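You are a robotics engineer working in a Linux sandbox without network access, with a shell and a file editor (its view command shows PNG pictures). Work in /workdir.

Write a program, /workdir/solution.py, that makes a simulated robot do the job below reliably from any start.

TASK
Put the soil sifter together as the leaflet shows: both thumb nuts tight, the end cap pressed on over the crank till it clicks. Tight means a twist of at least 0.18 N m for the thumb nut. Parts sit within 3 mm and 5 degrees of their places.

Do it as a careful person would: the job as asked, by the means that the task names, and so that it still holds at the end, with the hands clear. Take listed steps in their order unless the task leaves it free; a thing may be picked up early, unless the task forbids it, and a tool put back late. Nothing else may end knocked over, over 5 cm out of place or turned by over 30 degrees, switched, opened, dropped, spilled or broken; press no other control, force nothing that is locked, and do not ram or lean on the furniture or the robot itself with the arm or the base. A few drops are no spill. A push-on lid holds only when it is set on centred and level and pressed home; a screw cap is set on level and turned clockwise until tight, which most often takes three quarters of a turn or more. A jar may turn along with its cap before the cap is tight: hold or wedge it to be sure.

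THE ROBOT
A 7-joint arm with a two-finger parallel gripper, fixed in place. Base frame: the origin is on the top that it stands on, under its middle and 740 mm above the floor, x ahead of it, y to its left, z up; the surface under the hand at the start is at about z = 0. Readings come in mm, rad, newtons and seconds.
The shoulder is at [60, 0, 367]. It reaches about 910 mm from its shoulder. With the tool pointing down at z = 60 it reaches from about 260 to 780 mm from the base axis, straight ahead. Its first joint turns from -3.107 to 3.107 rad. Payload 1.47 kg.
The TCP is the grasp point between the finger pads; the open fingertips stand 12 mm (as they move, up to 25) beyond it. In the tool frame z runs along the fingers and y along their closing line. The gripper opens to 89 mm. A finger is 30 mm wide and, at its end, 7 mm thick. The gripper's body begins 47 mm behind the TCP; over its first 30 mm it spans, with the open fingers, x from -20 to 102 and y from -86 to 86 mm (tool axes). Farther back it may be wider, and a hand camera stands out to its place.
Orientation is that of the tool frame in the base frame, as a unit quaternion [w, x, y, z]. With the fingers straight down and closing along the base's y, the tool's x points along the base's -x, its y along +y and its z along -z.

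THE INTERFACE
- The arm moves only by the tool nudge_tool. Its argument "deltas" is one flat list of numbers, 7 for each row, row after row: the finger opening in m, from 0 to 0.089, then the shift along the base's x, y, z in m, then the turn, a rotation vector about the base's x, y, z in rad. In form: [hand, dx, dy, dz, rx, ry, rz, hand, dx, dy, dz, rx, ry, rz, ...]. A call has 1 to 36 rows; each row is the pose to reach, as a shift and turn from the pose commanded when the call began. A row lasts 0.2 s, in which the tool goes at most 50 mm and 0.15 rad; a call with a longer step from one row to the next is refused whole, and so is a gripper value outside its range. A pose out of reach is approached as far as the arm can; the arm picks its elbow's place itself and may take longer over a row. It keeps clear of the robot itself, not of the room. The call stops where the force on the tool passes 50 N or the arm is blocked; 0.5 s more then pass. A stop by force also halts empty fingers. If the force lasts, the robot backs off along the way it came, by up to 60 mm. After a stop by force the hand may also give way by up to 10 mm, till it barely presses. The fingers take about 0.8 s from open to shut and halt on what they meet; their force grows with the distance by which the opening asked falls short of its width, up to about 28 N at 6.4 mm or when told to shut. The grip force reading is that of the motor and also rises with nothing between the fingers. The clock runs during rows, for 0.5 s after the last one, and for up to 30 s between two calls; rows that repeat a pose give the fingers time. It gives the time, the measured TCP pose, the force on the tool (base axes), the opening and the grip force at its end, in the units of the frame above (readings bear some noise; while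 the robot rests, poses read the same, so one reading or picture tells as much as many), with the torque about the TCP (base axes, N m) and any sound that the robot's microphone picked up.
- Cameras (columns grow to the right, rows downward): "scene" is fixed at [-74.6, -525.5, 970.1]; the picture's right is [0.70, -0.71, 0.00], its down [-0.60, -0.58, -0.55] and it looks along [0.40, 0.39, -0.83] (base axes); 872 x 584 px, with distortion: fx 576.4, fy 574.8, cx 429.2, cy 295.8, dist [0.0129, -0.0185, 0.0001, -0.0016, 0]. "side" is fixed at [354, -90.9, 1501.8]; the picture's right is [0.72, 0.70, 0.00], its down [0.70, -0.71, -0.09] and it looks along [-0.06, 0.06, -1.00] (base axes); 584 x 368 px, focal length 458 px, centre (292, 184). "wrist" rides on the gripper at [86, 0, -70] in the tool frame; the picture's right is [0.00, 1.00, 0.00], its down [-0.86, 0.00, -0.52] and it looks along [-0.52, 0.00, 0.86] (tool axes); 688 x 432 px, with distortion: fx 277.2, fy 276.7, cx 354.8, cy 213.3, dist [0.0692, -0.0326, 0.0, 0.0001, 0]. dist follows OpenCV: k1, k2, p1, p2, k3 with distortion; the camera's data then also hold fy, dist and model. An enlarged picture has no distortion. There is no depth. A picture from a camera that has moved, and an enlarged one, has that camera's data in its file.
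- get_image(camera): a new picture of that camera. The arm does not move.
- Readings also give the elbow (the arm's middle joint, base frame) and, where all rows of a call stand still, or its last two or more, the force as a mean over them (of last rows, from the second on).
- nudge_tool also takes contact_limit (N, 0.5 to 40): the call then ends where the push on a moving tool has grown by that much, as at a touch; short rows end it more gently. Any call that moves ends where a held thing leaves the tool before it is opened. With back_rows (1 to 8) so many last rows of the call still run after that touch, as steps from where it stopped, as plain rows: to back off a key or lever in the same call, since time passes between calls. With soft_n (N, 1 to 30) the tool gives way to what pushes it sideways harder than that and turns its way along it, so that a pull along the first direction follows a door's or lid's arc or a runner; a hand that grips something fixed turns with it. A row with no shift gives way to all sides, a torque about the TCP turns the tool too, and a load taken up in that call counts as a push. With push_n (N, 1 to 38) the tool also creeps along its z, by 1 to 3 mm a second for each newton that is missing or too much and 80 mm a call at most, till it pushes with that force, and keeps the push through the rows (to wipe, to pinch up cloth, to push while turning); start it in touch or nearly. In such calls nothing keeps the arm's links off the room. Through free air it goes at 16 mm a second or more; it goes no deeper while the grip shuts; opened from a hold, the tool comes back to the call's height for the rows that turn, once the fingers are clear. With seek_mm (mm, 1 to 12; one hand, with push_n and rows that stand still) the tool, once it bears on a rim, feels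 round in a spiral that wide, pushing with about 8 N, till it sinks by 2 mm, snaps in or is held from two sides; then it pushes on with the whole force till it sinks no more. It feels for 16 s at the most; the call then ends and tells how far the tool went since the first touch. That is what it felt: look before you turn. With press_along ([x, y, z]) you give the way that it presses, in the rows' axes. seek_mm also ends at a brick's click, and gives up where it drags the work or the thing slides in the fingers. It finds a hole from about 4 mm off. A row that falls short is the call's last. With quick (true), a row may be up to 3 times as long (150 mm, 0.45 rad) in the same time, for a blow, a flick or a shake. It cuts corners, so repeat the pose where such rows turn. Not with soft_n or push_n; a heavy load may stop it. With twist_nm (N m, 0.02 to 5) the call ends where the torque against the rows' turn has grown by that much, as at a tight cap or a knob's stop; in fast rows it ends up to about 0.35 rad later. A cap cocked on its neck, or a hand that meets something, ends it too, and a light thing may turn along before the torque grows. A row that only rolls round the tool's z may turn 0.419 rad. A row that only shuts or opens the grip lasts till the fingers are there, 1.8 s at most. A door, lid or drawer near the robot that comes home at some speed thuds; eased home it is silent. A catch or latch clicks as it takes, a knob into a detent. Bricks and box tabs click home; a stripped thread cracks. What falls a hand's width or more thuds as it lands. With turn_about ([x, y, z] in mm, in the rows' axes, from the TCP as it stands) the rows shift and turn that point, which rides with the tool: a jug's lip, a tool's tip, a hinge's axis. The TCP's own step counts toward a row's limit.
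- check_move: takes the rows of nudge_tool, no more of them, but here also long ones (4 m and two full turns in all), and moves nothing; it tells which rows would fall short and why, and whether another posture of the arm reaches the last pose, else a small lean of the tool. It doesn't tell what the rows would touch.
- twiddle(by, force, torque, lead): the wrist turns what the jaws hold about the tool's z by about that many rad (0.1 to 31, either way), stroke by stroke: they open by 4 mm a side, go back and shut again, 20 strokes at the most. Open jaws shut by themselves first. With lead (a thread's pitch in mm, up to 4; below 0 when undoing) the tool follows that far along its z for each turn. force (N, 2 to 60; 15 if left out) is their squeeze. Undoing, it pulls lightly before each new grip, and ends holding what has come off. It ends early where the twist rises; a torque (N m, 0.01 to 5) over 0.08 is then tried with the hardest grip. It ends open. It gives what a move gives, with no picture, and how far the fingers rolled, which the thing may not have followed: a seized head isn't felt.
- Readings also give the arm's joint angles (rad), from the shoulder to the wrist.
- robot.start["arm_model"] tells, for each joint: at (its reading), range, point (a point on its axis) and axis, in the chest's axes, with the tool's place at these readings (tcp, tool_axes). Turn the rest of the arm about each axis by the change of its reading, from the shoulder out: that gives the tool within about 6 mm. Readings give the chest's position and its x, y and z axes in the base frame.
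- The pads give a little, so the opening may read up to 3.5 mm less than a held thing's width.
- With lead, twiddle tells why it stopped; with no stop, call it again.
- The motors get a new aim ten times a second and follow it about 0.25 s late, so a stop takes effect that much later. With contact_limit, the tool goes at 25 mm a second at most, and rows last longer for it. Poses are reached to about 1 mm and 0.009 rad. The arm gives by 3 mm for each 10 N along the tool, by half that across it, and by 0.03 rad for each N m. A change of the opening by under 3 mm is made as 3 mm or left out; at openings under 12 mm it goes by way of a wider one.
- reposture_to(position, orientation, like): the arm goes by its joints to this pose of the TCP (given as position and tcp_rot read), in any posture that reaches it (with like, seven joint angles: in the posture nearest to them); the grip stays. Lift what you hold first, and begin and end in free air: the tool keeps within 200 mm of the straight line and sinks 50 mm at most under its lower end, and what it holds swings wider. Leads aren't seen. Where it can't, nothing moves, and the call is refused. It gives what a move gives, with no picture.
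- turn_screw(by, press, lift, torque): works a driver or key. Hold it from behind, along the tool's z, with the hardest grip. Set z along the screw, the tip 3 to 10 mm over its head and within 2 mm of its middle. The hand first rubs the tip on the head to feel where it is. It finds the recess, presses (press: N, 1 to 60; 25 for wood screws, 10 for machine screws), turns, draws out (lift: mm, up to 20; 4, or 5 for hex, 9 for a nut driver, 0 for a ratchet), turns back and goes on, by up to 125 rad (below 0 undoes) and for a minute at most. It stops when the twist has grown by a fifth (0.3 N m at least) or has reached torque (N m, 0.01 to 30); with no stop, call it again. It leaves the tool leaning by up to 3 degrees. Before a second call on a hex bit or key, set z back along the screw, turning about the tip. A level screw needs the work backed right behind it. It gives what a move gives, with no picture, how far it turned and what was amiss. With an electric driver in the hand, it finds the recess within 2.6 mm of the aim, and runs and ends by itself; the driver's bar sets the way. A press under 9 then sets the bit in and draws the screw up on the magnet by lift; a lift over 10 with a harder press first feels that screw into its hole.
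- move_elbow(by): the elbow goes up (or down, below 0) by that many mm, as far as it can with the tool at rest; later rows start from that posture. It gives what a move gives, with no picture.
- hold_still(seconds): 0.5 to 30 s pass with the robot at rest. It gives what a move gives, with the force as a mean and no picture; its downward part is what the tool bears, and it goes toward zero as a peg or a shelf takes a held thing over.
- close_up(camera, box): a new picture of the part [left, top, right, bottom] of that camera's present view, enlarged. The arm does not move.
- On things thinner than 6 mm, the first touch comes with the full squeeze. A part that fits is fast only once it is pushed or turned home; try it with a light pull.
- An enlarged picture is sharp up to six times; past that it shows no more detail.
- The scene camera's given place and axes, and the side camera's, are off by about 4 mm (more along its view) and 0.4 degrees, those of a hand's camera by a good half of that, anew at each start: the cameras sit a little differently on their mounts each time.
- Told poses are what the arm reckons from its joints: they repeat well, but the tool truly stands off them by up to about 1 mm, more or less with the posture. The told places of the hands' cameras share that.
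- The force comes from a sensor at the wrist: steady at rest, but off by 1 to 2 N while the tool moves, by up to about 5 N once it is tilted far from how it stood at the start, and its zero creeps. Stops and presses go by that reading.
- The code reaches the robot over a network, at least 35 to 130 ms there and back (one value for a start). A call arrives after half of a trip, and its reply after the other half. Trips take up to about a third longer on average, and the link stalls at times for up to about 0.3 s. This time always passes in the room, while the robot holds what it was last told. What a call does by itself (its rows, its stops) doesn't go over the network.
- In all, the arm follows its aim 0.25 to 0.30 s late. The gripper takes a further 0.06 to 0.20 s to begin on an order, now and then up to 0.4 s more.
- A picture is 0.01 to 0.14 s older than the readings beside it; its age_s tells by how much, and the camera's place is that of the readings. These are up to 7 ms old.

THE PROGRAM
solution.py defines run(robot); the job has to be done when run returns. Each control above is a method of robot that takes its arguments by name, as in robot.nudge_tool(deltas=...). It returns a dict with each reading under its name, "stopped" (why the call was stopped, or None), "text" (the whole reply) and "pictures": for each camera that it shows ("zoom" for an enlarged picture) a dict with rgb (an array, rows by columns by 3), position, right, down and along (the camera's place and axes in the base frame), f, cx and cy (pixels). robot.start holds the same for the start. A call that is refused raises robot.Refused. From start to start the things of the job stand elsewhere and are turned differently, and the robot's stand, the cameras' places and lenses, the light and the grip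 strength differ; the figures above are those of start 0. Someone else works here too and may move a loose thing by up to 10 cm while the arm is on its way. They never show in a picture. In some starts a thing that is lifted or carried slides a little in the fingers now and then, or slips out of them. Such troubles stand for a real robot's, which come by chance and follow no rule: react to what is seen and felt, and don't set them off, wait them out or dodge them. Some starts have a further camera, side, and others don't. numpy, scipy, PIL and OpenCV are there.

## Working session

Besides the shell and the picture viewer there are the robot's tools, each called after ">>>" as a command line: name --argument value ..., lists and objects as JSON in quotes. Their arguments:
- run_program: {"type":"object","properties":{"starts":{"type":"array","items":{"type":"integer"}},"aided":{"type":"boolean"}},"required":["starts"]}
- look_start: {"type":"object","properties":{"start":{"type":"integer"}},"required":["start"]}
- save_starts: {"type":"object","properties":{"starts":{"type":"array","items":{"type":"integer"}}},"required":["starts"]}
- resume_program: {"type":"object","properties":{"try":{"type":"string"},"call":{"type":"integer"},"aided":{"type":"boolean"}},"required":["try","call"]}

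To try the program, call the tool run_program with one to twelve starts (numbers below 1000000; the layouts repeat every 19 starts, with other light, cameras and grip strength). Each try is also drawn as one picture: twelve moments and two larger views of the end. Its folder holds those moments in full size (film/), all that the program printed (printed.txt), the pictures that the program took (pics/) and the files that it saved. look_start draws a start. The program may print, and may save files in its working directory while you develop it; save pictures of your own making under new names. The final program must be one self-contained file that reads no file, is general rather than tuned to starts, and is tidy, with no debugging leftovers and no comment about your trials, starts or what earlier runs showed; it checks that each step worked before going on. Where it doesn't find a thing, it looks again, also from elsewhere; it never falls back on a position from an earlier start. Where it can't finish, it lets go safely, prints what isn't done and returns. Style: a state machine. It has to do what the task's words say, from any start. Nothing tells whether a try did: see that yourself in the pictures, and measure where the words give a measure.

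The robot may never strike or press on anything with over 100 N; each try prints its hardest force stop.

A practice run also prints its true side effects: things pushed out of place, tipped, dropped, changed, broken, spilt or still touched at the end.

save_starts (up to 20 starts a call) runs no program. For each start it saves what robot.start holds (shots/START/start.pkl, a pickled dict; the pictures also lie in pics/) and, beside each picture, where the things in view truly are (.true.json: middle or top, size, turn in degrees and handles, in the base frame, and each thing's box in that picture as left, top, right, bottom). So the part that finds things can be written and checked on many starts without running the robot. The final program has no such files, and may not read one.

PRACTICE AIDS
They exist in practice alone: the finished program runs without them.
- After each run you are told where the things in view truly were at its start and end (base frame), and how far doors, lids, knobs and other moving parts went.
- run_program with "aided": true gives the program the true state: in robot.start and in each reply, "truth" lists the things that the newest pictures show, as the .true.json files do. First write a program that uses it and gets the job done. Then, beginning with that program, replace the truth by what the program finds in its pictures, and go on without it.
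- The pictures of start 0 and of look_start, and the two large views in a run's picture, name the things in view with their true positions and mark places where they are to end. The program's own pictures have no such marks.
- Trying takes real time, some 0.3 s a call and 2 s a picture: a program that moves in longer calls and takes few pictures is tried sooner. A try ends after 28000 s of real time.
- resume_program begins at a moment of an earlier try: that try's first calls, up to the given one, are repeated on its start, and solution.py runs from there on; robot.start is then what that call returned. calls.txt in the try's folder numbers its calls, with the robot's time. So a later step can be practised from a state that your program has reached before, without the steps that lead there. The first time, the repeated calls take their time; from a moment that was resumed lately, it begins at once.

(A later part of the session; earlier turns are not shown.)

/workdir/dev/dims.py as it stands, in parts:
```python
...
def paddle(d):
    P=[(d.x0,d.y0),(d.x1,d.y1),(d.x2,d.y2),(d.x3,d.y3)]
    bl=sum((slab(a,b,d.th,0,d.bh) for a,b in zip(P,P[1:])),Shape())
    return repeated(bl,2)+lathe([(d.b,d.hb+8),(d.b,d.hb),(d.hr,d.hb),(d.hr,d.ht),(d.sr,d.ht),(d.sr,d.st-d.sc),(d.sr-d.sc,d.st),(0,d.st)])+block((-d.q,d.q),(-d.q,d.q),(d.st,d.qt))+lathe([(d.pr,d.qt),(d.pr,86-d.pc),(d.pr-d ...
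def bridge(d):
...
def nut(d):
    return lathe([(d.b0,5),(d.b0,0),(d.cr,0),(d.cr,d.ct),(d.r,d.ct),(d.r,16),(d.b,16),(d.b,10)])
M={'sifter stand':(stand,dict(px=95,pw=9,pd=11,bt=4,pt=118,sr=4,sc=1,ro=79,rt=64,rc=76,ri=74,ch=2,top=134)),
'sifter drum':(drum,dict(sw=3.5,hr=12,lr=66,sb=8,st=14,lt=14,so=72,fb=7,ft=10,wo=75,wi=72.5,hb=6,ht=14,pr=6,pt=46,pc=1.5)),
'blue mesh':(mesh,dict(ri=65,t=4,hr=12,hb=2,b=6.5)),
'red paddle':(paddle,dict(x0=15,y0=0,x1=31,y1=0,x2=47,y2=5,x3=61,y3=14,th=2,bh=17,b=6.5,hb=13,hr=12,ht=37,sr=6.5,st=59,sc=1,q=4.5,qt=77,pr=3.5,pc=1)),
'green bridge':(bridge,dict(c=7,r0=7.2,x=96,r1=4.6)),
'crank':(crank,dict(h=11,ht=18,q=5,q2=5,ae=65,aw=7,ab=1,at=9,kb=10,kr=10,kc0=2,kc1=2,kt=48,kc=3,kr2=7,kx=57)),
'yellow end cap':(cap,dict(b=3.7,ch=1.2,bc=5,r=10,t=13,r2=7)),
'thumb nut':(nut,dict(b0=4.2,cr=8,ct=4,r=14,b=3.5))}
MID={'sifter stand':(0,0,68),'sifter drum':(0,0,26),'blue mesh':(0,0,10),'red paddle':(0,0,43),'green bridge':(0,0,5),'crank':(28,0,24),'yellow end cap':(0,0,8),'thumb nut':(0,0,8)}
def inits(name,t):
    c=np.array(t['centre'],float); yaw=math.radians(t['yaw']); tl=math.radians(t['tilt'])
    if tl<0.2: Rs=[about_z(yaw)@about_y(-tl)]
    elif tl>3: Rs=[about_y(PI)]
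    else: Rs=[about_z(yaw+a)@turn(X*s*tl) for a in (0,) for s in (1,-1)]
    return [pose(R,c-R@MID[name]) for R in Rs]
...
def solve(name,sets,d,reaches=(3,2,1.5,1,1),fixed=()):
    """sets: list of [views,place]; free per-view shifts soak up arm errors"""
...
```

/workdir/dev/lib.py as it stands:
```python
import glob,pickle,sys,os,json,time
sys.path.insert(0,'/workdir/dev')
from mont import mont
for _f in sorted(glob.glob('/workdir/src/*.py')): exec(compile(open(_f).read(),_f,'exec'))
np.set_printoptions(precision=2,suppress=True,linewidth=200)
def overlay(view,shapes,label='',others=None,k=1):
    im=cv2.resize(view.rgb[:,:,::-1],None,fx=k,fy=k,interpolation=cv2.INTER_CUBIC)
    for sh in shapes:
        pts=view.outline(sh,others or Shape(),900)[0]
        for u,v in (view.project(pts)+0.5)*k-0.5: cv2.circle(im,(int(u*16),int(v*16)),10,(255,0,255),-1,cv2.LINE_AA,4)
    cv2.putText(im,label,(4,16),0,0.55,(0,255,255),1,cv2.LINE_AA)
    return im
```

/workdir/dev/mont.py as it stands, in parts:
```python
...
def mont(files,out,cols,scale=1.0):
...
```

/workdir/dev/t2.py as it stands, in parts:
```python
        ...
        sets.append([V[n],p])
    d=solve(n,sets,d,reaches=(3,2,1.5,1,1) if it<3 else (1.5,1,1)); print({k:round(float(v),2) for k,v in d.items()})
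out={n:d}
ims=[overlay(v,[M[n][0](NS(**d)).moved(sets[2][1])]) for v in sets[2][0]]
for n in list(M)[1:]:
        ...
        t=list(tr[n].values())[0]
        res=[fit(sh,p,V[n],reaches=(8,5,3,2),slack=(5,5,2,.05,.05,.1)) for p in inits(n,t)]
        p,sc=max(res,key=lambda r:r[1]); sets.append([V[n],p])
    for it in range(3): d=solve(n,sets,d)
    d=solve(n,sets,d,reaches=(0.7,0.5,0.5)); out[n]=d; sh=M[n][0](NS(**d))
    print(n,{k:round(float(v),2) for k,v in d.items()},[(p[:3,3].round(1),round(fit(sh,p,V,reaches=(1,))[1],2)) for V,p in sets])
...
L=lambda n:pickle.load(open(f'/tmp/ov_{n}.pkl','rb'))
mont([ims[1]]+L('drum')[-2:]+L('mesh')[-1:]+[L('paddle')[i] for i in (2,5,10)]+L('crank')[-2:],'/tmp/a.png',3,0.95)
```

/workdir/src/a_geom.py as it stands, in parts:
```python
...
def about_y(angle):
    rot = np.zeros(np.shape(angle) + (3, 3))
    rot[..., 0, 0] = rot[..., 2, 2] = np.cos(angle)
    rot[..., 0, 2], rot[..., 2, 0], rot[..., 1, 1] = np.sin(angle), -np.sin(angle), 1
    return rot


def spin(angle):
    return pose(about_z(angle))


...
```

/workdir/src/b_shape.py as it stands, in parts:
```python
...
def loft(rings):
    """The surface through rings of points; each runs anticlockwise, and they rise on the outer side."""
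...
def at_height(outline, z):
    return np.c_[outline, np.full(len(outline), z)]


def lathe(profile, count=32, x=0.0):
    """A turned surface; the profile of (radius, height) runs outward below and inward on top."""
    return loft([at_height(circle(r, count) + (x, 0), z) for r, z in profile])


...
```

View /tmp/a.png

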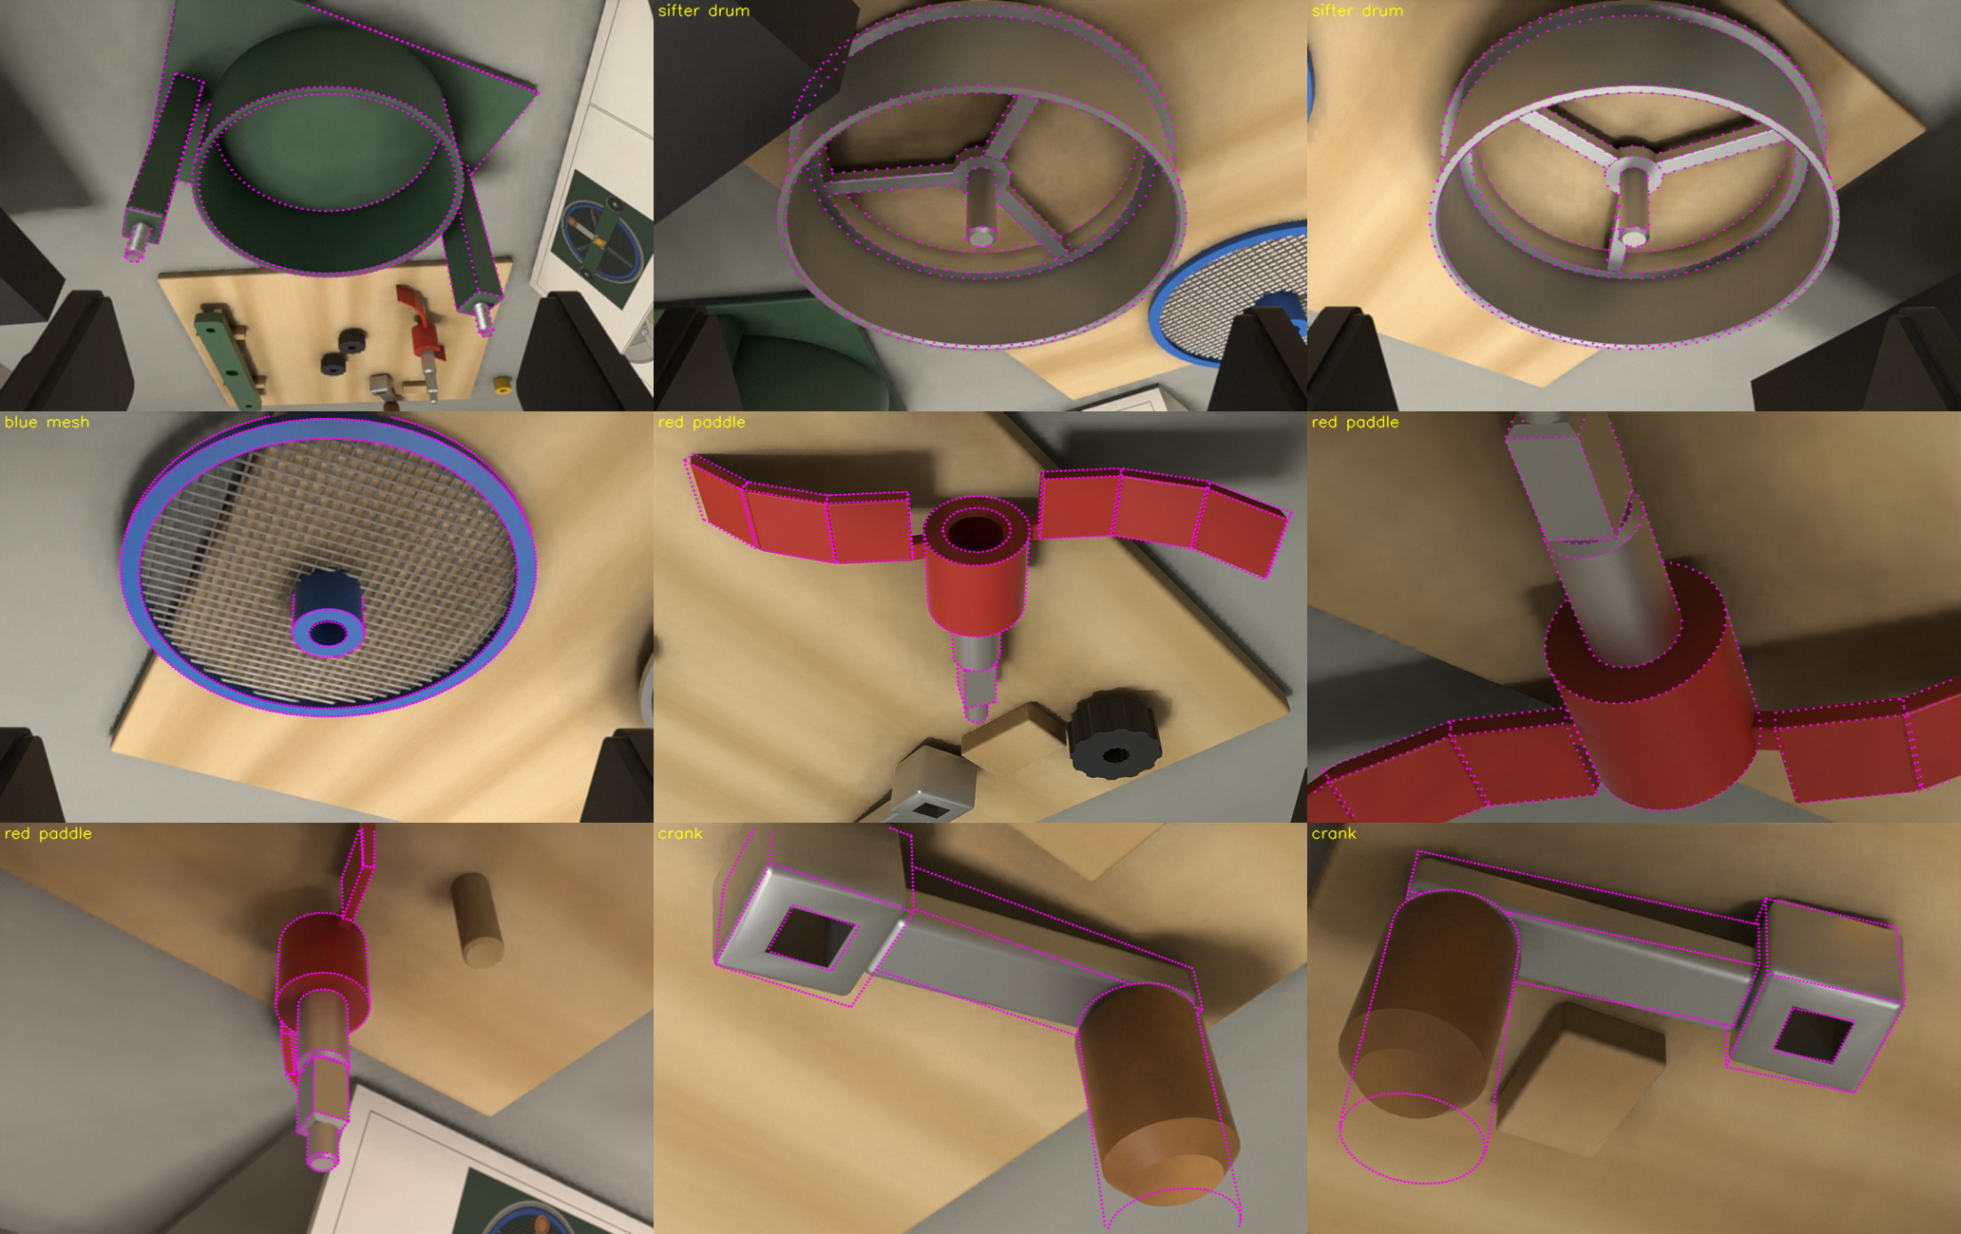

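```bash
cd /workdir/dev; python3 - <<'EOF'
s=open('dims.py').read()
s=s.replace("dict(px=95,pw=9,pd=11,bt=4,pt=118,sr=4,sc=1,ro=79,rt=64,rc=76,ri=74,ch=2,top=134)","dict(px=94.2,pw=8.4,pd=11.3,bt=6,pt=116.5,sr=4,sc=1,ro=79,rt=66.5,rc=76,ri=75,ch=1,top=136)")
s=s.replace("about_y(-tl)","about_y(tl)")
s=s.replace("dict(h=11,ht=18,q=5,q2=5,ae=65,aw=7,ab=1,at=9,kb=10,kr=10,kc0=2,kc1=2,kt=48,kc=3,kr2=7,kx=57)","dict(h=11,ht=18,q=5,q2=5,ae=65,aw=7,ab=9,at=17,kb=17,kr=10,kc0=2,kc1=2,kt=48,kc=3.5,kr2=7,kx=57)")
s=s.replace("x0=15,y0=0,x1=31,y1=0,x2=47,y2=5,x3=61,y3=14,th=2,bh=17,b=6.5,hb=13,hr=12,ht=37","x0=15.6,y0=0,x1=33,y1=3,x2=50,y2=12.3,x3=62,y3=26,th=3,bh=17.7,b=6.5,b2=8,bc=1.5,hb=13,hr=12.5,ht=37")
s=s.replace("[(d.b,d.hb+8),(d.b,d.hb),","[(d.b,d.hb+8),(d.b,d.hb+d.bc),(d.b2,d.hb),")
s=s.replace("""    return lathe([(d.b0,5),(d.b0,0),(d.cr,0),(d.cr,d.ct),(d.r,d.ct),(d.r,16),(d.b,16),(d.b,10)])""",
"""    a=np.radians(np.ravel([[30*i-d.a2,30*i-d.a1,30*i+d.a1,30*i+d.a2] for i in range(12)])); r=np.tile([d.rv,d.r,d.r,d.rv],12); o=np.c_[r*np.cos(a),r*np.sin(a)]; u=o/r[:,None]
    return loft([at_height(u*d.b0,3),at_height(u*d.b0,d.c),at_height(u*d.b1,0),at_height(u*d.cr,0),at_height(u*d.cr,d.ct),at_height(o,d.ct),at_height(o,16),at_height(u*d.b,16),at_height(u*d.b,13)])""")
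s=s.replace("dict(b0=4.2,cr=8,ct=4,r=14,b=3.5)","dict(b0=4.2,b1=4.8,c=0.6,cr=8,ct=4,r=14.5,rv=13.3,a1=5,a2=11,b=4)")
s=s.replace("pt=46,pc=1.5","pt=46,pc=1.5")
open('dims.py','w').write(s)
s=open('t2.py').read()
s=s.replace("else (1.5,1,1));","else (1.5,1,1),fixed=('top',));")
s=s.replace("for p in inits(n,t)]","for p0 in inits(n,t) for p in ([p0] if n!='thumb nut' else [p0@spin(a) for a in (0,.13,.26,.39)])]")
s=s.replace("for it in range(3): d=solve(n,sets,d)","for it in range(3): d=solve(n,sets,d,reaches=(1.5,1,1),fixed=('kt',))").replace("reaches=(0.7,0.5,0.5))","reaches=(0.7,0.5,0.5),fixed=('kt',))")
s=s.replace("mont([ims[1]]+L('drum')[-2:]+L('mesh')[-1:]+[L('paddle')[i] for i in (2,5,10)]+L('crank')[-2:],'/tmp/a.png',3,0.95)","mont(L('crank')[1:6]+L('nut')[-3:]+L('cap')[-1:],'/tmp/a.png',3,0.9)")
s=s.replace("; print({k:round(float(v),2) for k,v in d.items()})\nout","\nprint({k:round(float(v),2) for k,v in d.items()})\nout")
open('t2.py','w').write(s)
EOF
python3 t2.py
```

```text
5 [274.6  -91.65  -0.55] [-0.78  0.56 -0.47] [0.14 0.42 0.02] 0.8020415197179027
1 [ 326.19 -118.86   -0.62] [-0.28  1.34  3.2 ] [-0.04  0.01  0.13] 0.7568718143577681
12 [331.7  -75.23  -0.68] [0.29 1.82 0.47] [-0.04  0.06  0.01] 0.7683133740052404
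{'px': 94.4, 'pw': 8.16, 'pd': 11.64, 'bt': 8.03, 'pt': 117.55, 'sr': 3.94, 'sc': 0.92, 'ro': 78.93, 'rt': 67.61, 'rc': 74.94, 'ri': 75.44, 'ch': 1.33, 'top': 136.0}
sifter drum {'sw': 3.75, 'hr': 12.18, 'lr': 67.23, 'sb': 7.38, 'st': 12.62, 'lt': 13.7, 'so': 72.0, 'fb': 5.34, 'ft': 9.6, 'wo': 75.54, 'wi': 72.24, 'hb': 7.25, 'ht': 13.61, 'pr': 5.95, 'pt': 44.9, 'pc': 1.19} [(array([237.2, 115.5,   8. ]), 0.68), (array([238.5, 177.5,   8.2]), 0.72)]
blue mesh {'ri': 64.88, 't': 4.48, 'hr': 12.12, 'hb': 2.0, 'b': 6.28} [(array([397. , 302.5,   9.3]), 0.93), (array([431.8, 246. ,  10. ]), 0.92), (array([427.5, 243. ,   9.8]), 0.92)]
red paddle {'x0': 15.73, 'y0': -0.02, 'x1': 33.34, 'y1': 3.08, 'x2': 50.79, 'y2': 12.43, 'x3': 63.2, 'y3': 26.43, 'th': 3.03, 'bh': 17.68, 'b': 6.58, 'b2': 7.99, 'bc': 1.53, 'hb': 12.79, 'hr': 12.53, 'ht': 36.92, 'sr': 6.57, 'st': 59.07, 'sc': 1.24, 'q': 4.57, 'qt': 75.92, 'pr': 3.53, 'pc': 0.76} [(array([ 462.7, -373.2,   20.3]), 0.78), (array([ 439.1, -388.1,    8.7]), 0.78), (array([ 393.7, -318.5,    9.8]), 0.79)]
green bridge {'c': 6.14, 'r0': 6.93, 'x': 94.22, 'r1': 4.38} [(array([ 191.8, -380.3,   20.9]), 0.96), (array([ 200.1, -426.2,   21.2]), 0.95), (array([ 185.3, -371.2,   21.3]), 0.95)]
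crank {'h': 10.76, 'ht': 17.03, 'q': 4.93, 'q2': 4.99, 'ae': 65.97, 'aw': 6.29, 'ab': 7.68, 'at': 15.44, 'kb': 15.33, 'kr': 10.53, 'kc0': 2.84, 'kc1': 3.8, 'kt': 48.0, 'kc': 4.14, 'kr2': 7.03, 'kx': 57.34} [(array([ 368.8, -464.2,   10. ]), 0.76), (array([ 464.5, -500.5,   21.7]), 0.77), (array([ 343. , -452.5,   10.2]), 0.8)]
yellow end cap {'b': 3.92, 'ch': 0.92, 'bc': 4.98, 'r': 10.07, 't': 12.96, 'r2': 7.07} [(array([ 338.1, -355.9,    7.7]), 0.97), (array([ 315.1, -539.2,    8.5]), 0.89), (array([ 492.4, -498.6,   15.7]), 0.97)]
thumb nut {'b0': 4.35, 'b1': 4.8, 'c': 0.6, 'cr': 8.0, 'ct': 3.95, 'r': 14.61, 'rv': 13.64, 'a1': 4.99, 'a2': 9.9, 'b': 4.14} [(array([ 279.9, -365.2,    8.5]), 0.89), (array([ 320. , -343.3,    8.5]), 0.91)]
```

View /tmp/a.png

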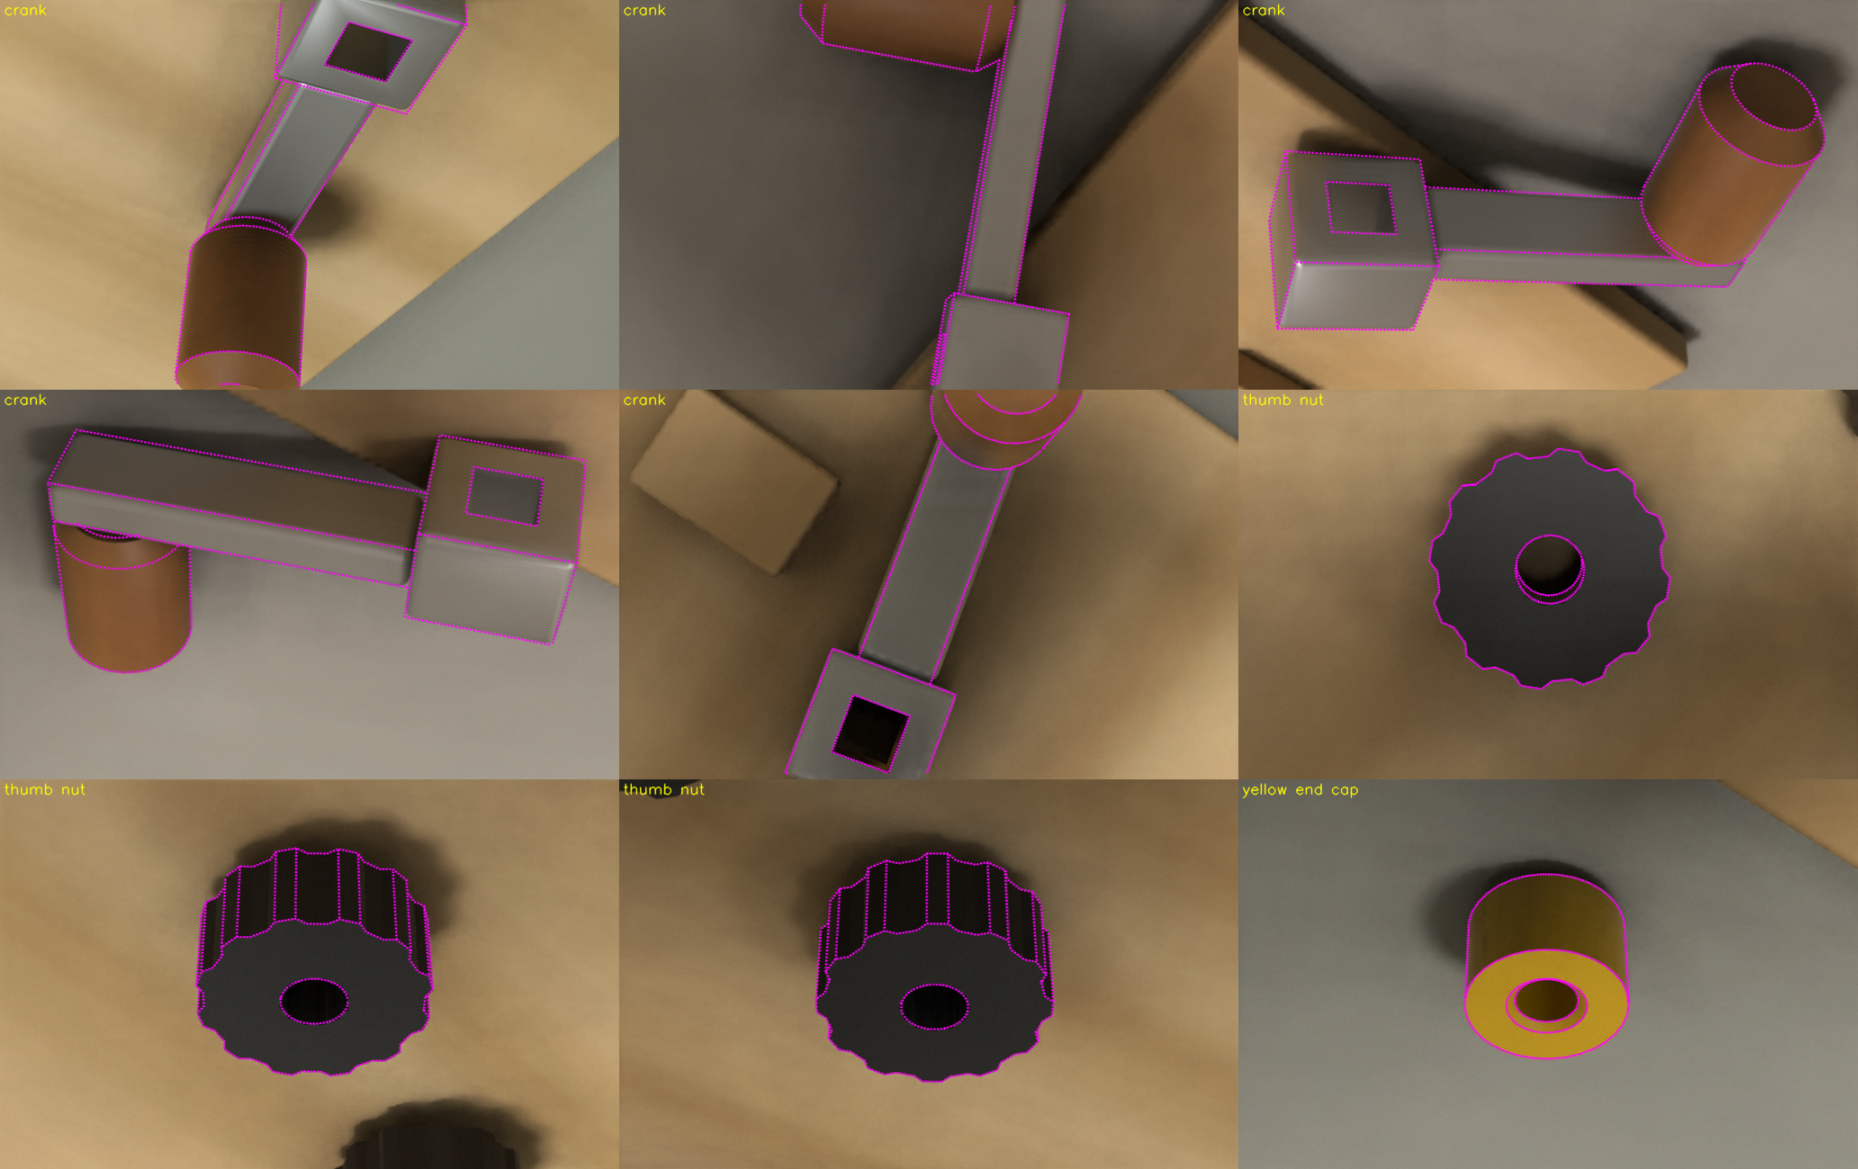

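```bash
cd /workdir && ls -la . src dev && cat src/a_geom.py
```

```text
.:
total 60
drwxr-xr-x  8 agent agent  4096 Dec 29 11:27 .
drwxr-xr-x 22 root  root   4096 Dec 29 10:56 ..
drwxr-xr-x  2 agent agent  4096 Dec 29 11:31 dev
drwxr-xr-x  2 agent agent  4096 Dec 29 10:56 pics
drwxr-xr-x  9 agent agent  4096 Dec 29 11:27 runs
drwxr-xr-x 22 agent agent  4096 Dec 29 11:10 shots
-rw-r--r--  1 agent agent 20883 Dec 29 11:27 solution.py
drwxr-xr-x  2 agent agent  4096 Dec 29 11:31 src
drwxr-xr-x  3 agent agent  4096 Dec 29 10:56 start0

dev:
total 68
drwxr-xr-x 2 agent agent 4096 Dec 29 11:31 .
drwxr-xr-x 8 agent agent 4096 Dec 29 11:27 ..
-rw-r--r-- 1 agent agent 6546 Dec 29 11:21 base.py
-rw-r--r-- 1 agent agent 2913 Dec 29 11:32 dims.pkl
-rw-r--r-- 1 agent agent 5270 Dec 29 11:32 dims.py
-rw-r--r-- 1 agent agent  559 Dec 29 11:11 ex1.py
-rw-r--r-- 1 agent agent  981 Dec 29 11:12 ex2.py
-rw-r--r-- 1 agent agent 1154 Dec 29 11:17 ex3.py
-rw-r--r-- 1 agent agent 1846 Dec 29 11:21 ex4.py
-rw-r--r-- 1 agent agent 2657 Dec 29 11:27 ex5.py
-rw-r--r-- 1 agent agent  653 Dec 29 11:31 lib.py
-rw-r--r-- 1 agent agent  711 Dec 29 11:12 mont.py
-rw-r--r-- 1 agent agent  700 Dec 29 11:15 pic.py
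-rw-r--r-- 1 agent agent  337 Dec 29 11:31 t1.py
-rw-r--r-- 1 agent agent 1698 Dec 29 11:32 t2.py

src:
total 48
drwxr-xr-x 2 agent agent  4096 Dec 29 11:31 .
drwxr-xr-x 8 agent agent  4096 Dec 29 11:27 ..
-rw-r--r-- 1 agent agent  5231 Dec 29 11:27 a_geom.py
-rw-r--r-- 1 agent agent  3709 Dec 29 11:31 b_shape.py
-rw-r--r-- 1 agent agent 10432 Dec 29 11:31 c_vision.py
-rw-r--r-- 1 agent agent 12995 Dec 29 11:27 d_arm.py
"""Assembles the soil sifter: drum, mesh, paddle, bridge, two thumb nuts, crank and end cap.

Parts are found by their colour, and their poses are fitted to the edges in the hand camera's
pictures. A part that lies tipped or far away is first stood up on a free spot. Lengths are in mm,
angles in rad, and poses are 4 x 4 matrices in the base frame.
"""
import itertools
import math

import cv2
import numpy as np
from scipy.spatial.transform import Rotation

PI = math.pi
X, Y, Z = np.eye(3)


class Setback(Exception):
    """A step did not work out; the state machine looks again and repeats it."""


# ---------------------------------------------------------------- geometry

def pose(rot=None, at=(0, 0, 0)):
    matrix = np.eye(4)
    if rot is not None:
        matrix[:3, :3] = rot
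    matrix[:3, 3] = at
    return matrix


def shift(x=0.0, y=0.0, z=0.0):
    return pose(at=(x, y, z))


def inverse(matrix):
    rot = matrix[:3, :3].T
    return pose(rot, -rot @ matrix[:3, 3])


def apply(matrix, points):
    return np.asarray(points, float) @ matrix[:3, :3].T + matrix[:3, 3]


def turn(vector):
    return cv2.Rodrigues(np.asarray(vector, float))[0]


def turn_vector(rot):
    return Rotation.from_matrix(rot).as_rotvec()


def about_z(angle):
    rot = np.zeros(np.shape(angle) + (3, 3))
    rot[..., 0, 0] = rot[..., 1, 1] = np.cos(angle)
    rot[..., 1, 0], rot[..., 0, 1], rot[..., 2, 2] = np.sin(angle), -np.sin(angle), 1
    return rot


def about_y(angle):
    rot = np.zeros(np.shape(angle) + (3, 3))
    rot[..., 0, 0] = rot[..., 2, 2] = np.cos(angle)
    rot[..., 0, 2], rot[..., 2, 0], rot[..., 1, 1] = np.sin(angle), -np.sin(angle), 1
    return rot


def spin(angle):
    return pose(about_z(angle))


def wrap(angle, period=2 * PI):
    return (angle + period / 2) % period - period / 2


def norm(vector):
    return float(np.linalg.norm(vector))


def unit(vector):
    return np.asarray(vector, float) / max(norm(vector), 1e-9)


def heading(vector):
    return math.atan2(vector[1], vector[0])


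def direction(angle):
    return np.array([math.cos(angle), math.sin(angle), 0.0])


def angle_between(a, b):
    return math.acos(np.clip(unit(a) @ unit(b), -1, 1))


def tilt(matrix):
    return angle_between(matrix[:3, 2], Z)


def swing(a, b):
    """The shortest turn that takes direction a to direction b."""
    axis = np.cross(a, b)
    return turn(unit(axis if norm(axis) > 1e-9 else np.cross(a, [0.6, 0.8, 0])) * angle_between(a, b))


def levelled(matrix):
    return pose(swing(matrix[:3, 2], Z) @ matrix[:3, :3], matrix[:3, 3])


def blend(a, b, share):
    rot = turn(share * turn_vector(b[:3, :3] @ a[:3, :3].T)) @ a[:3, :3]
    return pose(rot, a[:3, 3] + share * (b[:3, 3] - a[:3, 3]))


def gap(a, b):
    """Distance and angle between two poses."""
    return norm(a[:3, 3] - b[:3, 3]), norm(turn_vector(a[:3, :3] @ b[:3, :3].T))


def reading_pose(reading):
    w, x, y, z = reading["tcp_rot"]
    return pose(Rotation.from_quat([x, y, z, w]).as_matrix(), reading["position"])


class Box:
    """A solid for collision checks."""

    def __init__(self, size, place):
        self.half, self.place = np.asarray(size, float) / 2, place
        self.reach = norm(self.half)

    def moved(self, matrix):
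        return Box(2 * self.half, matrix @ self.place)

    def distance(self, points):
        over = np.abs((points - self.place[:3, 3]) @ self.place[:3, :3]) - self.half
        return np.linalg.norm(np.maximum(over, 0), axis=-1) + np.minimum(over.max(-1), 0)


class Tube:
    """A hollow or, with no inner radius, a full cylinder for collision checks."""

    def __init__(self, inner, outer, height, place):
        self.inner, self.outer, self.height, self.place = inner, outer, height, place
        self.reach = math.hypot(outer, height / 2)

    def moved(self, matrix):
        return Tube(self.inner, self.outer, self.height, matrix @ self.place)

    def distance(self, points):
        local = (points - self.place[:3, 3]) @ self.place[:3, :3]
        radius = np.hypot(local[..., 0], local[..., 1])
        side = np.maximum(radius - self.outer, self.inner - radius) if self.inner else radius - self.outer
        end = np.abs(local[..., 2]) - self.height / 2
        return np.hypot(np.maximum(side, 0), np.maximum(end, 0)) + np.minimum(np.maximum(side, end), 0)


def box(xs, ys, zs):
    return Box([np.ptp(xs), np.ptp(ys), np.ptp(zs)], shift(np.mean(xs), np.mean(ys), np.mean(zs)))


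def tube(inner, outer, zs, x=0.0, y=0.0):
    return Tube(inner, outer, np.ptp(zs), shift(x, y, np.mean(zs)))


def clearance(balls, solids, limit=80.0):
    """The least gap, up to limit, between balls (x, y, z, radius) and solids, along the last row axis."""
    least = np.full(balls.shape[:-2], limit)
    flat = balls.reshape(-1, 4)
    middle = (flat[:, :3].min(0) + flat[:, :3].max(0)) / 2
    reach = (np.linalg.norm(flat[:, :3] - middle, axis=1) + flat[:, 3]).max() + limit
    for solid in solids:
        if norm(solid.place[:3, 3] - middle) < reach + solid.reach:
            least = np.minimum(least, (solid.distance(balls[..., :3]) - balls[..., 3]).min(-1))
    return least


def carry(matrix, balls):
    return np.c_[apply(matrix, balls[:, :3]), balls[:, 3]]
```

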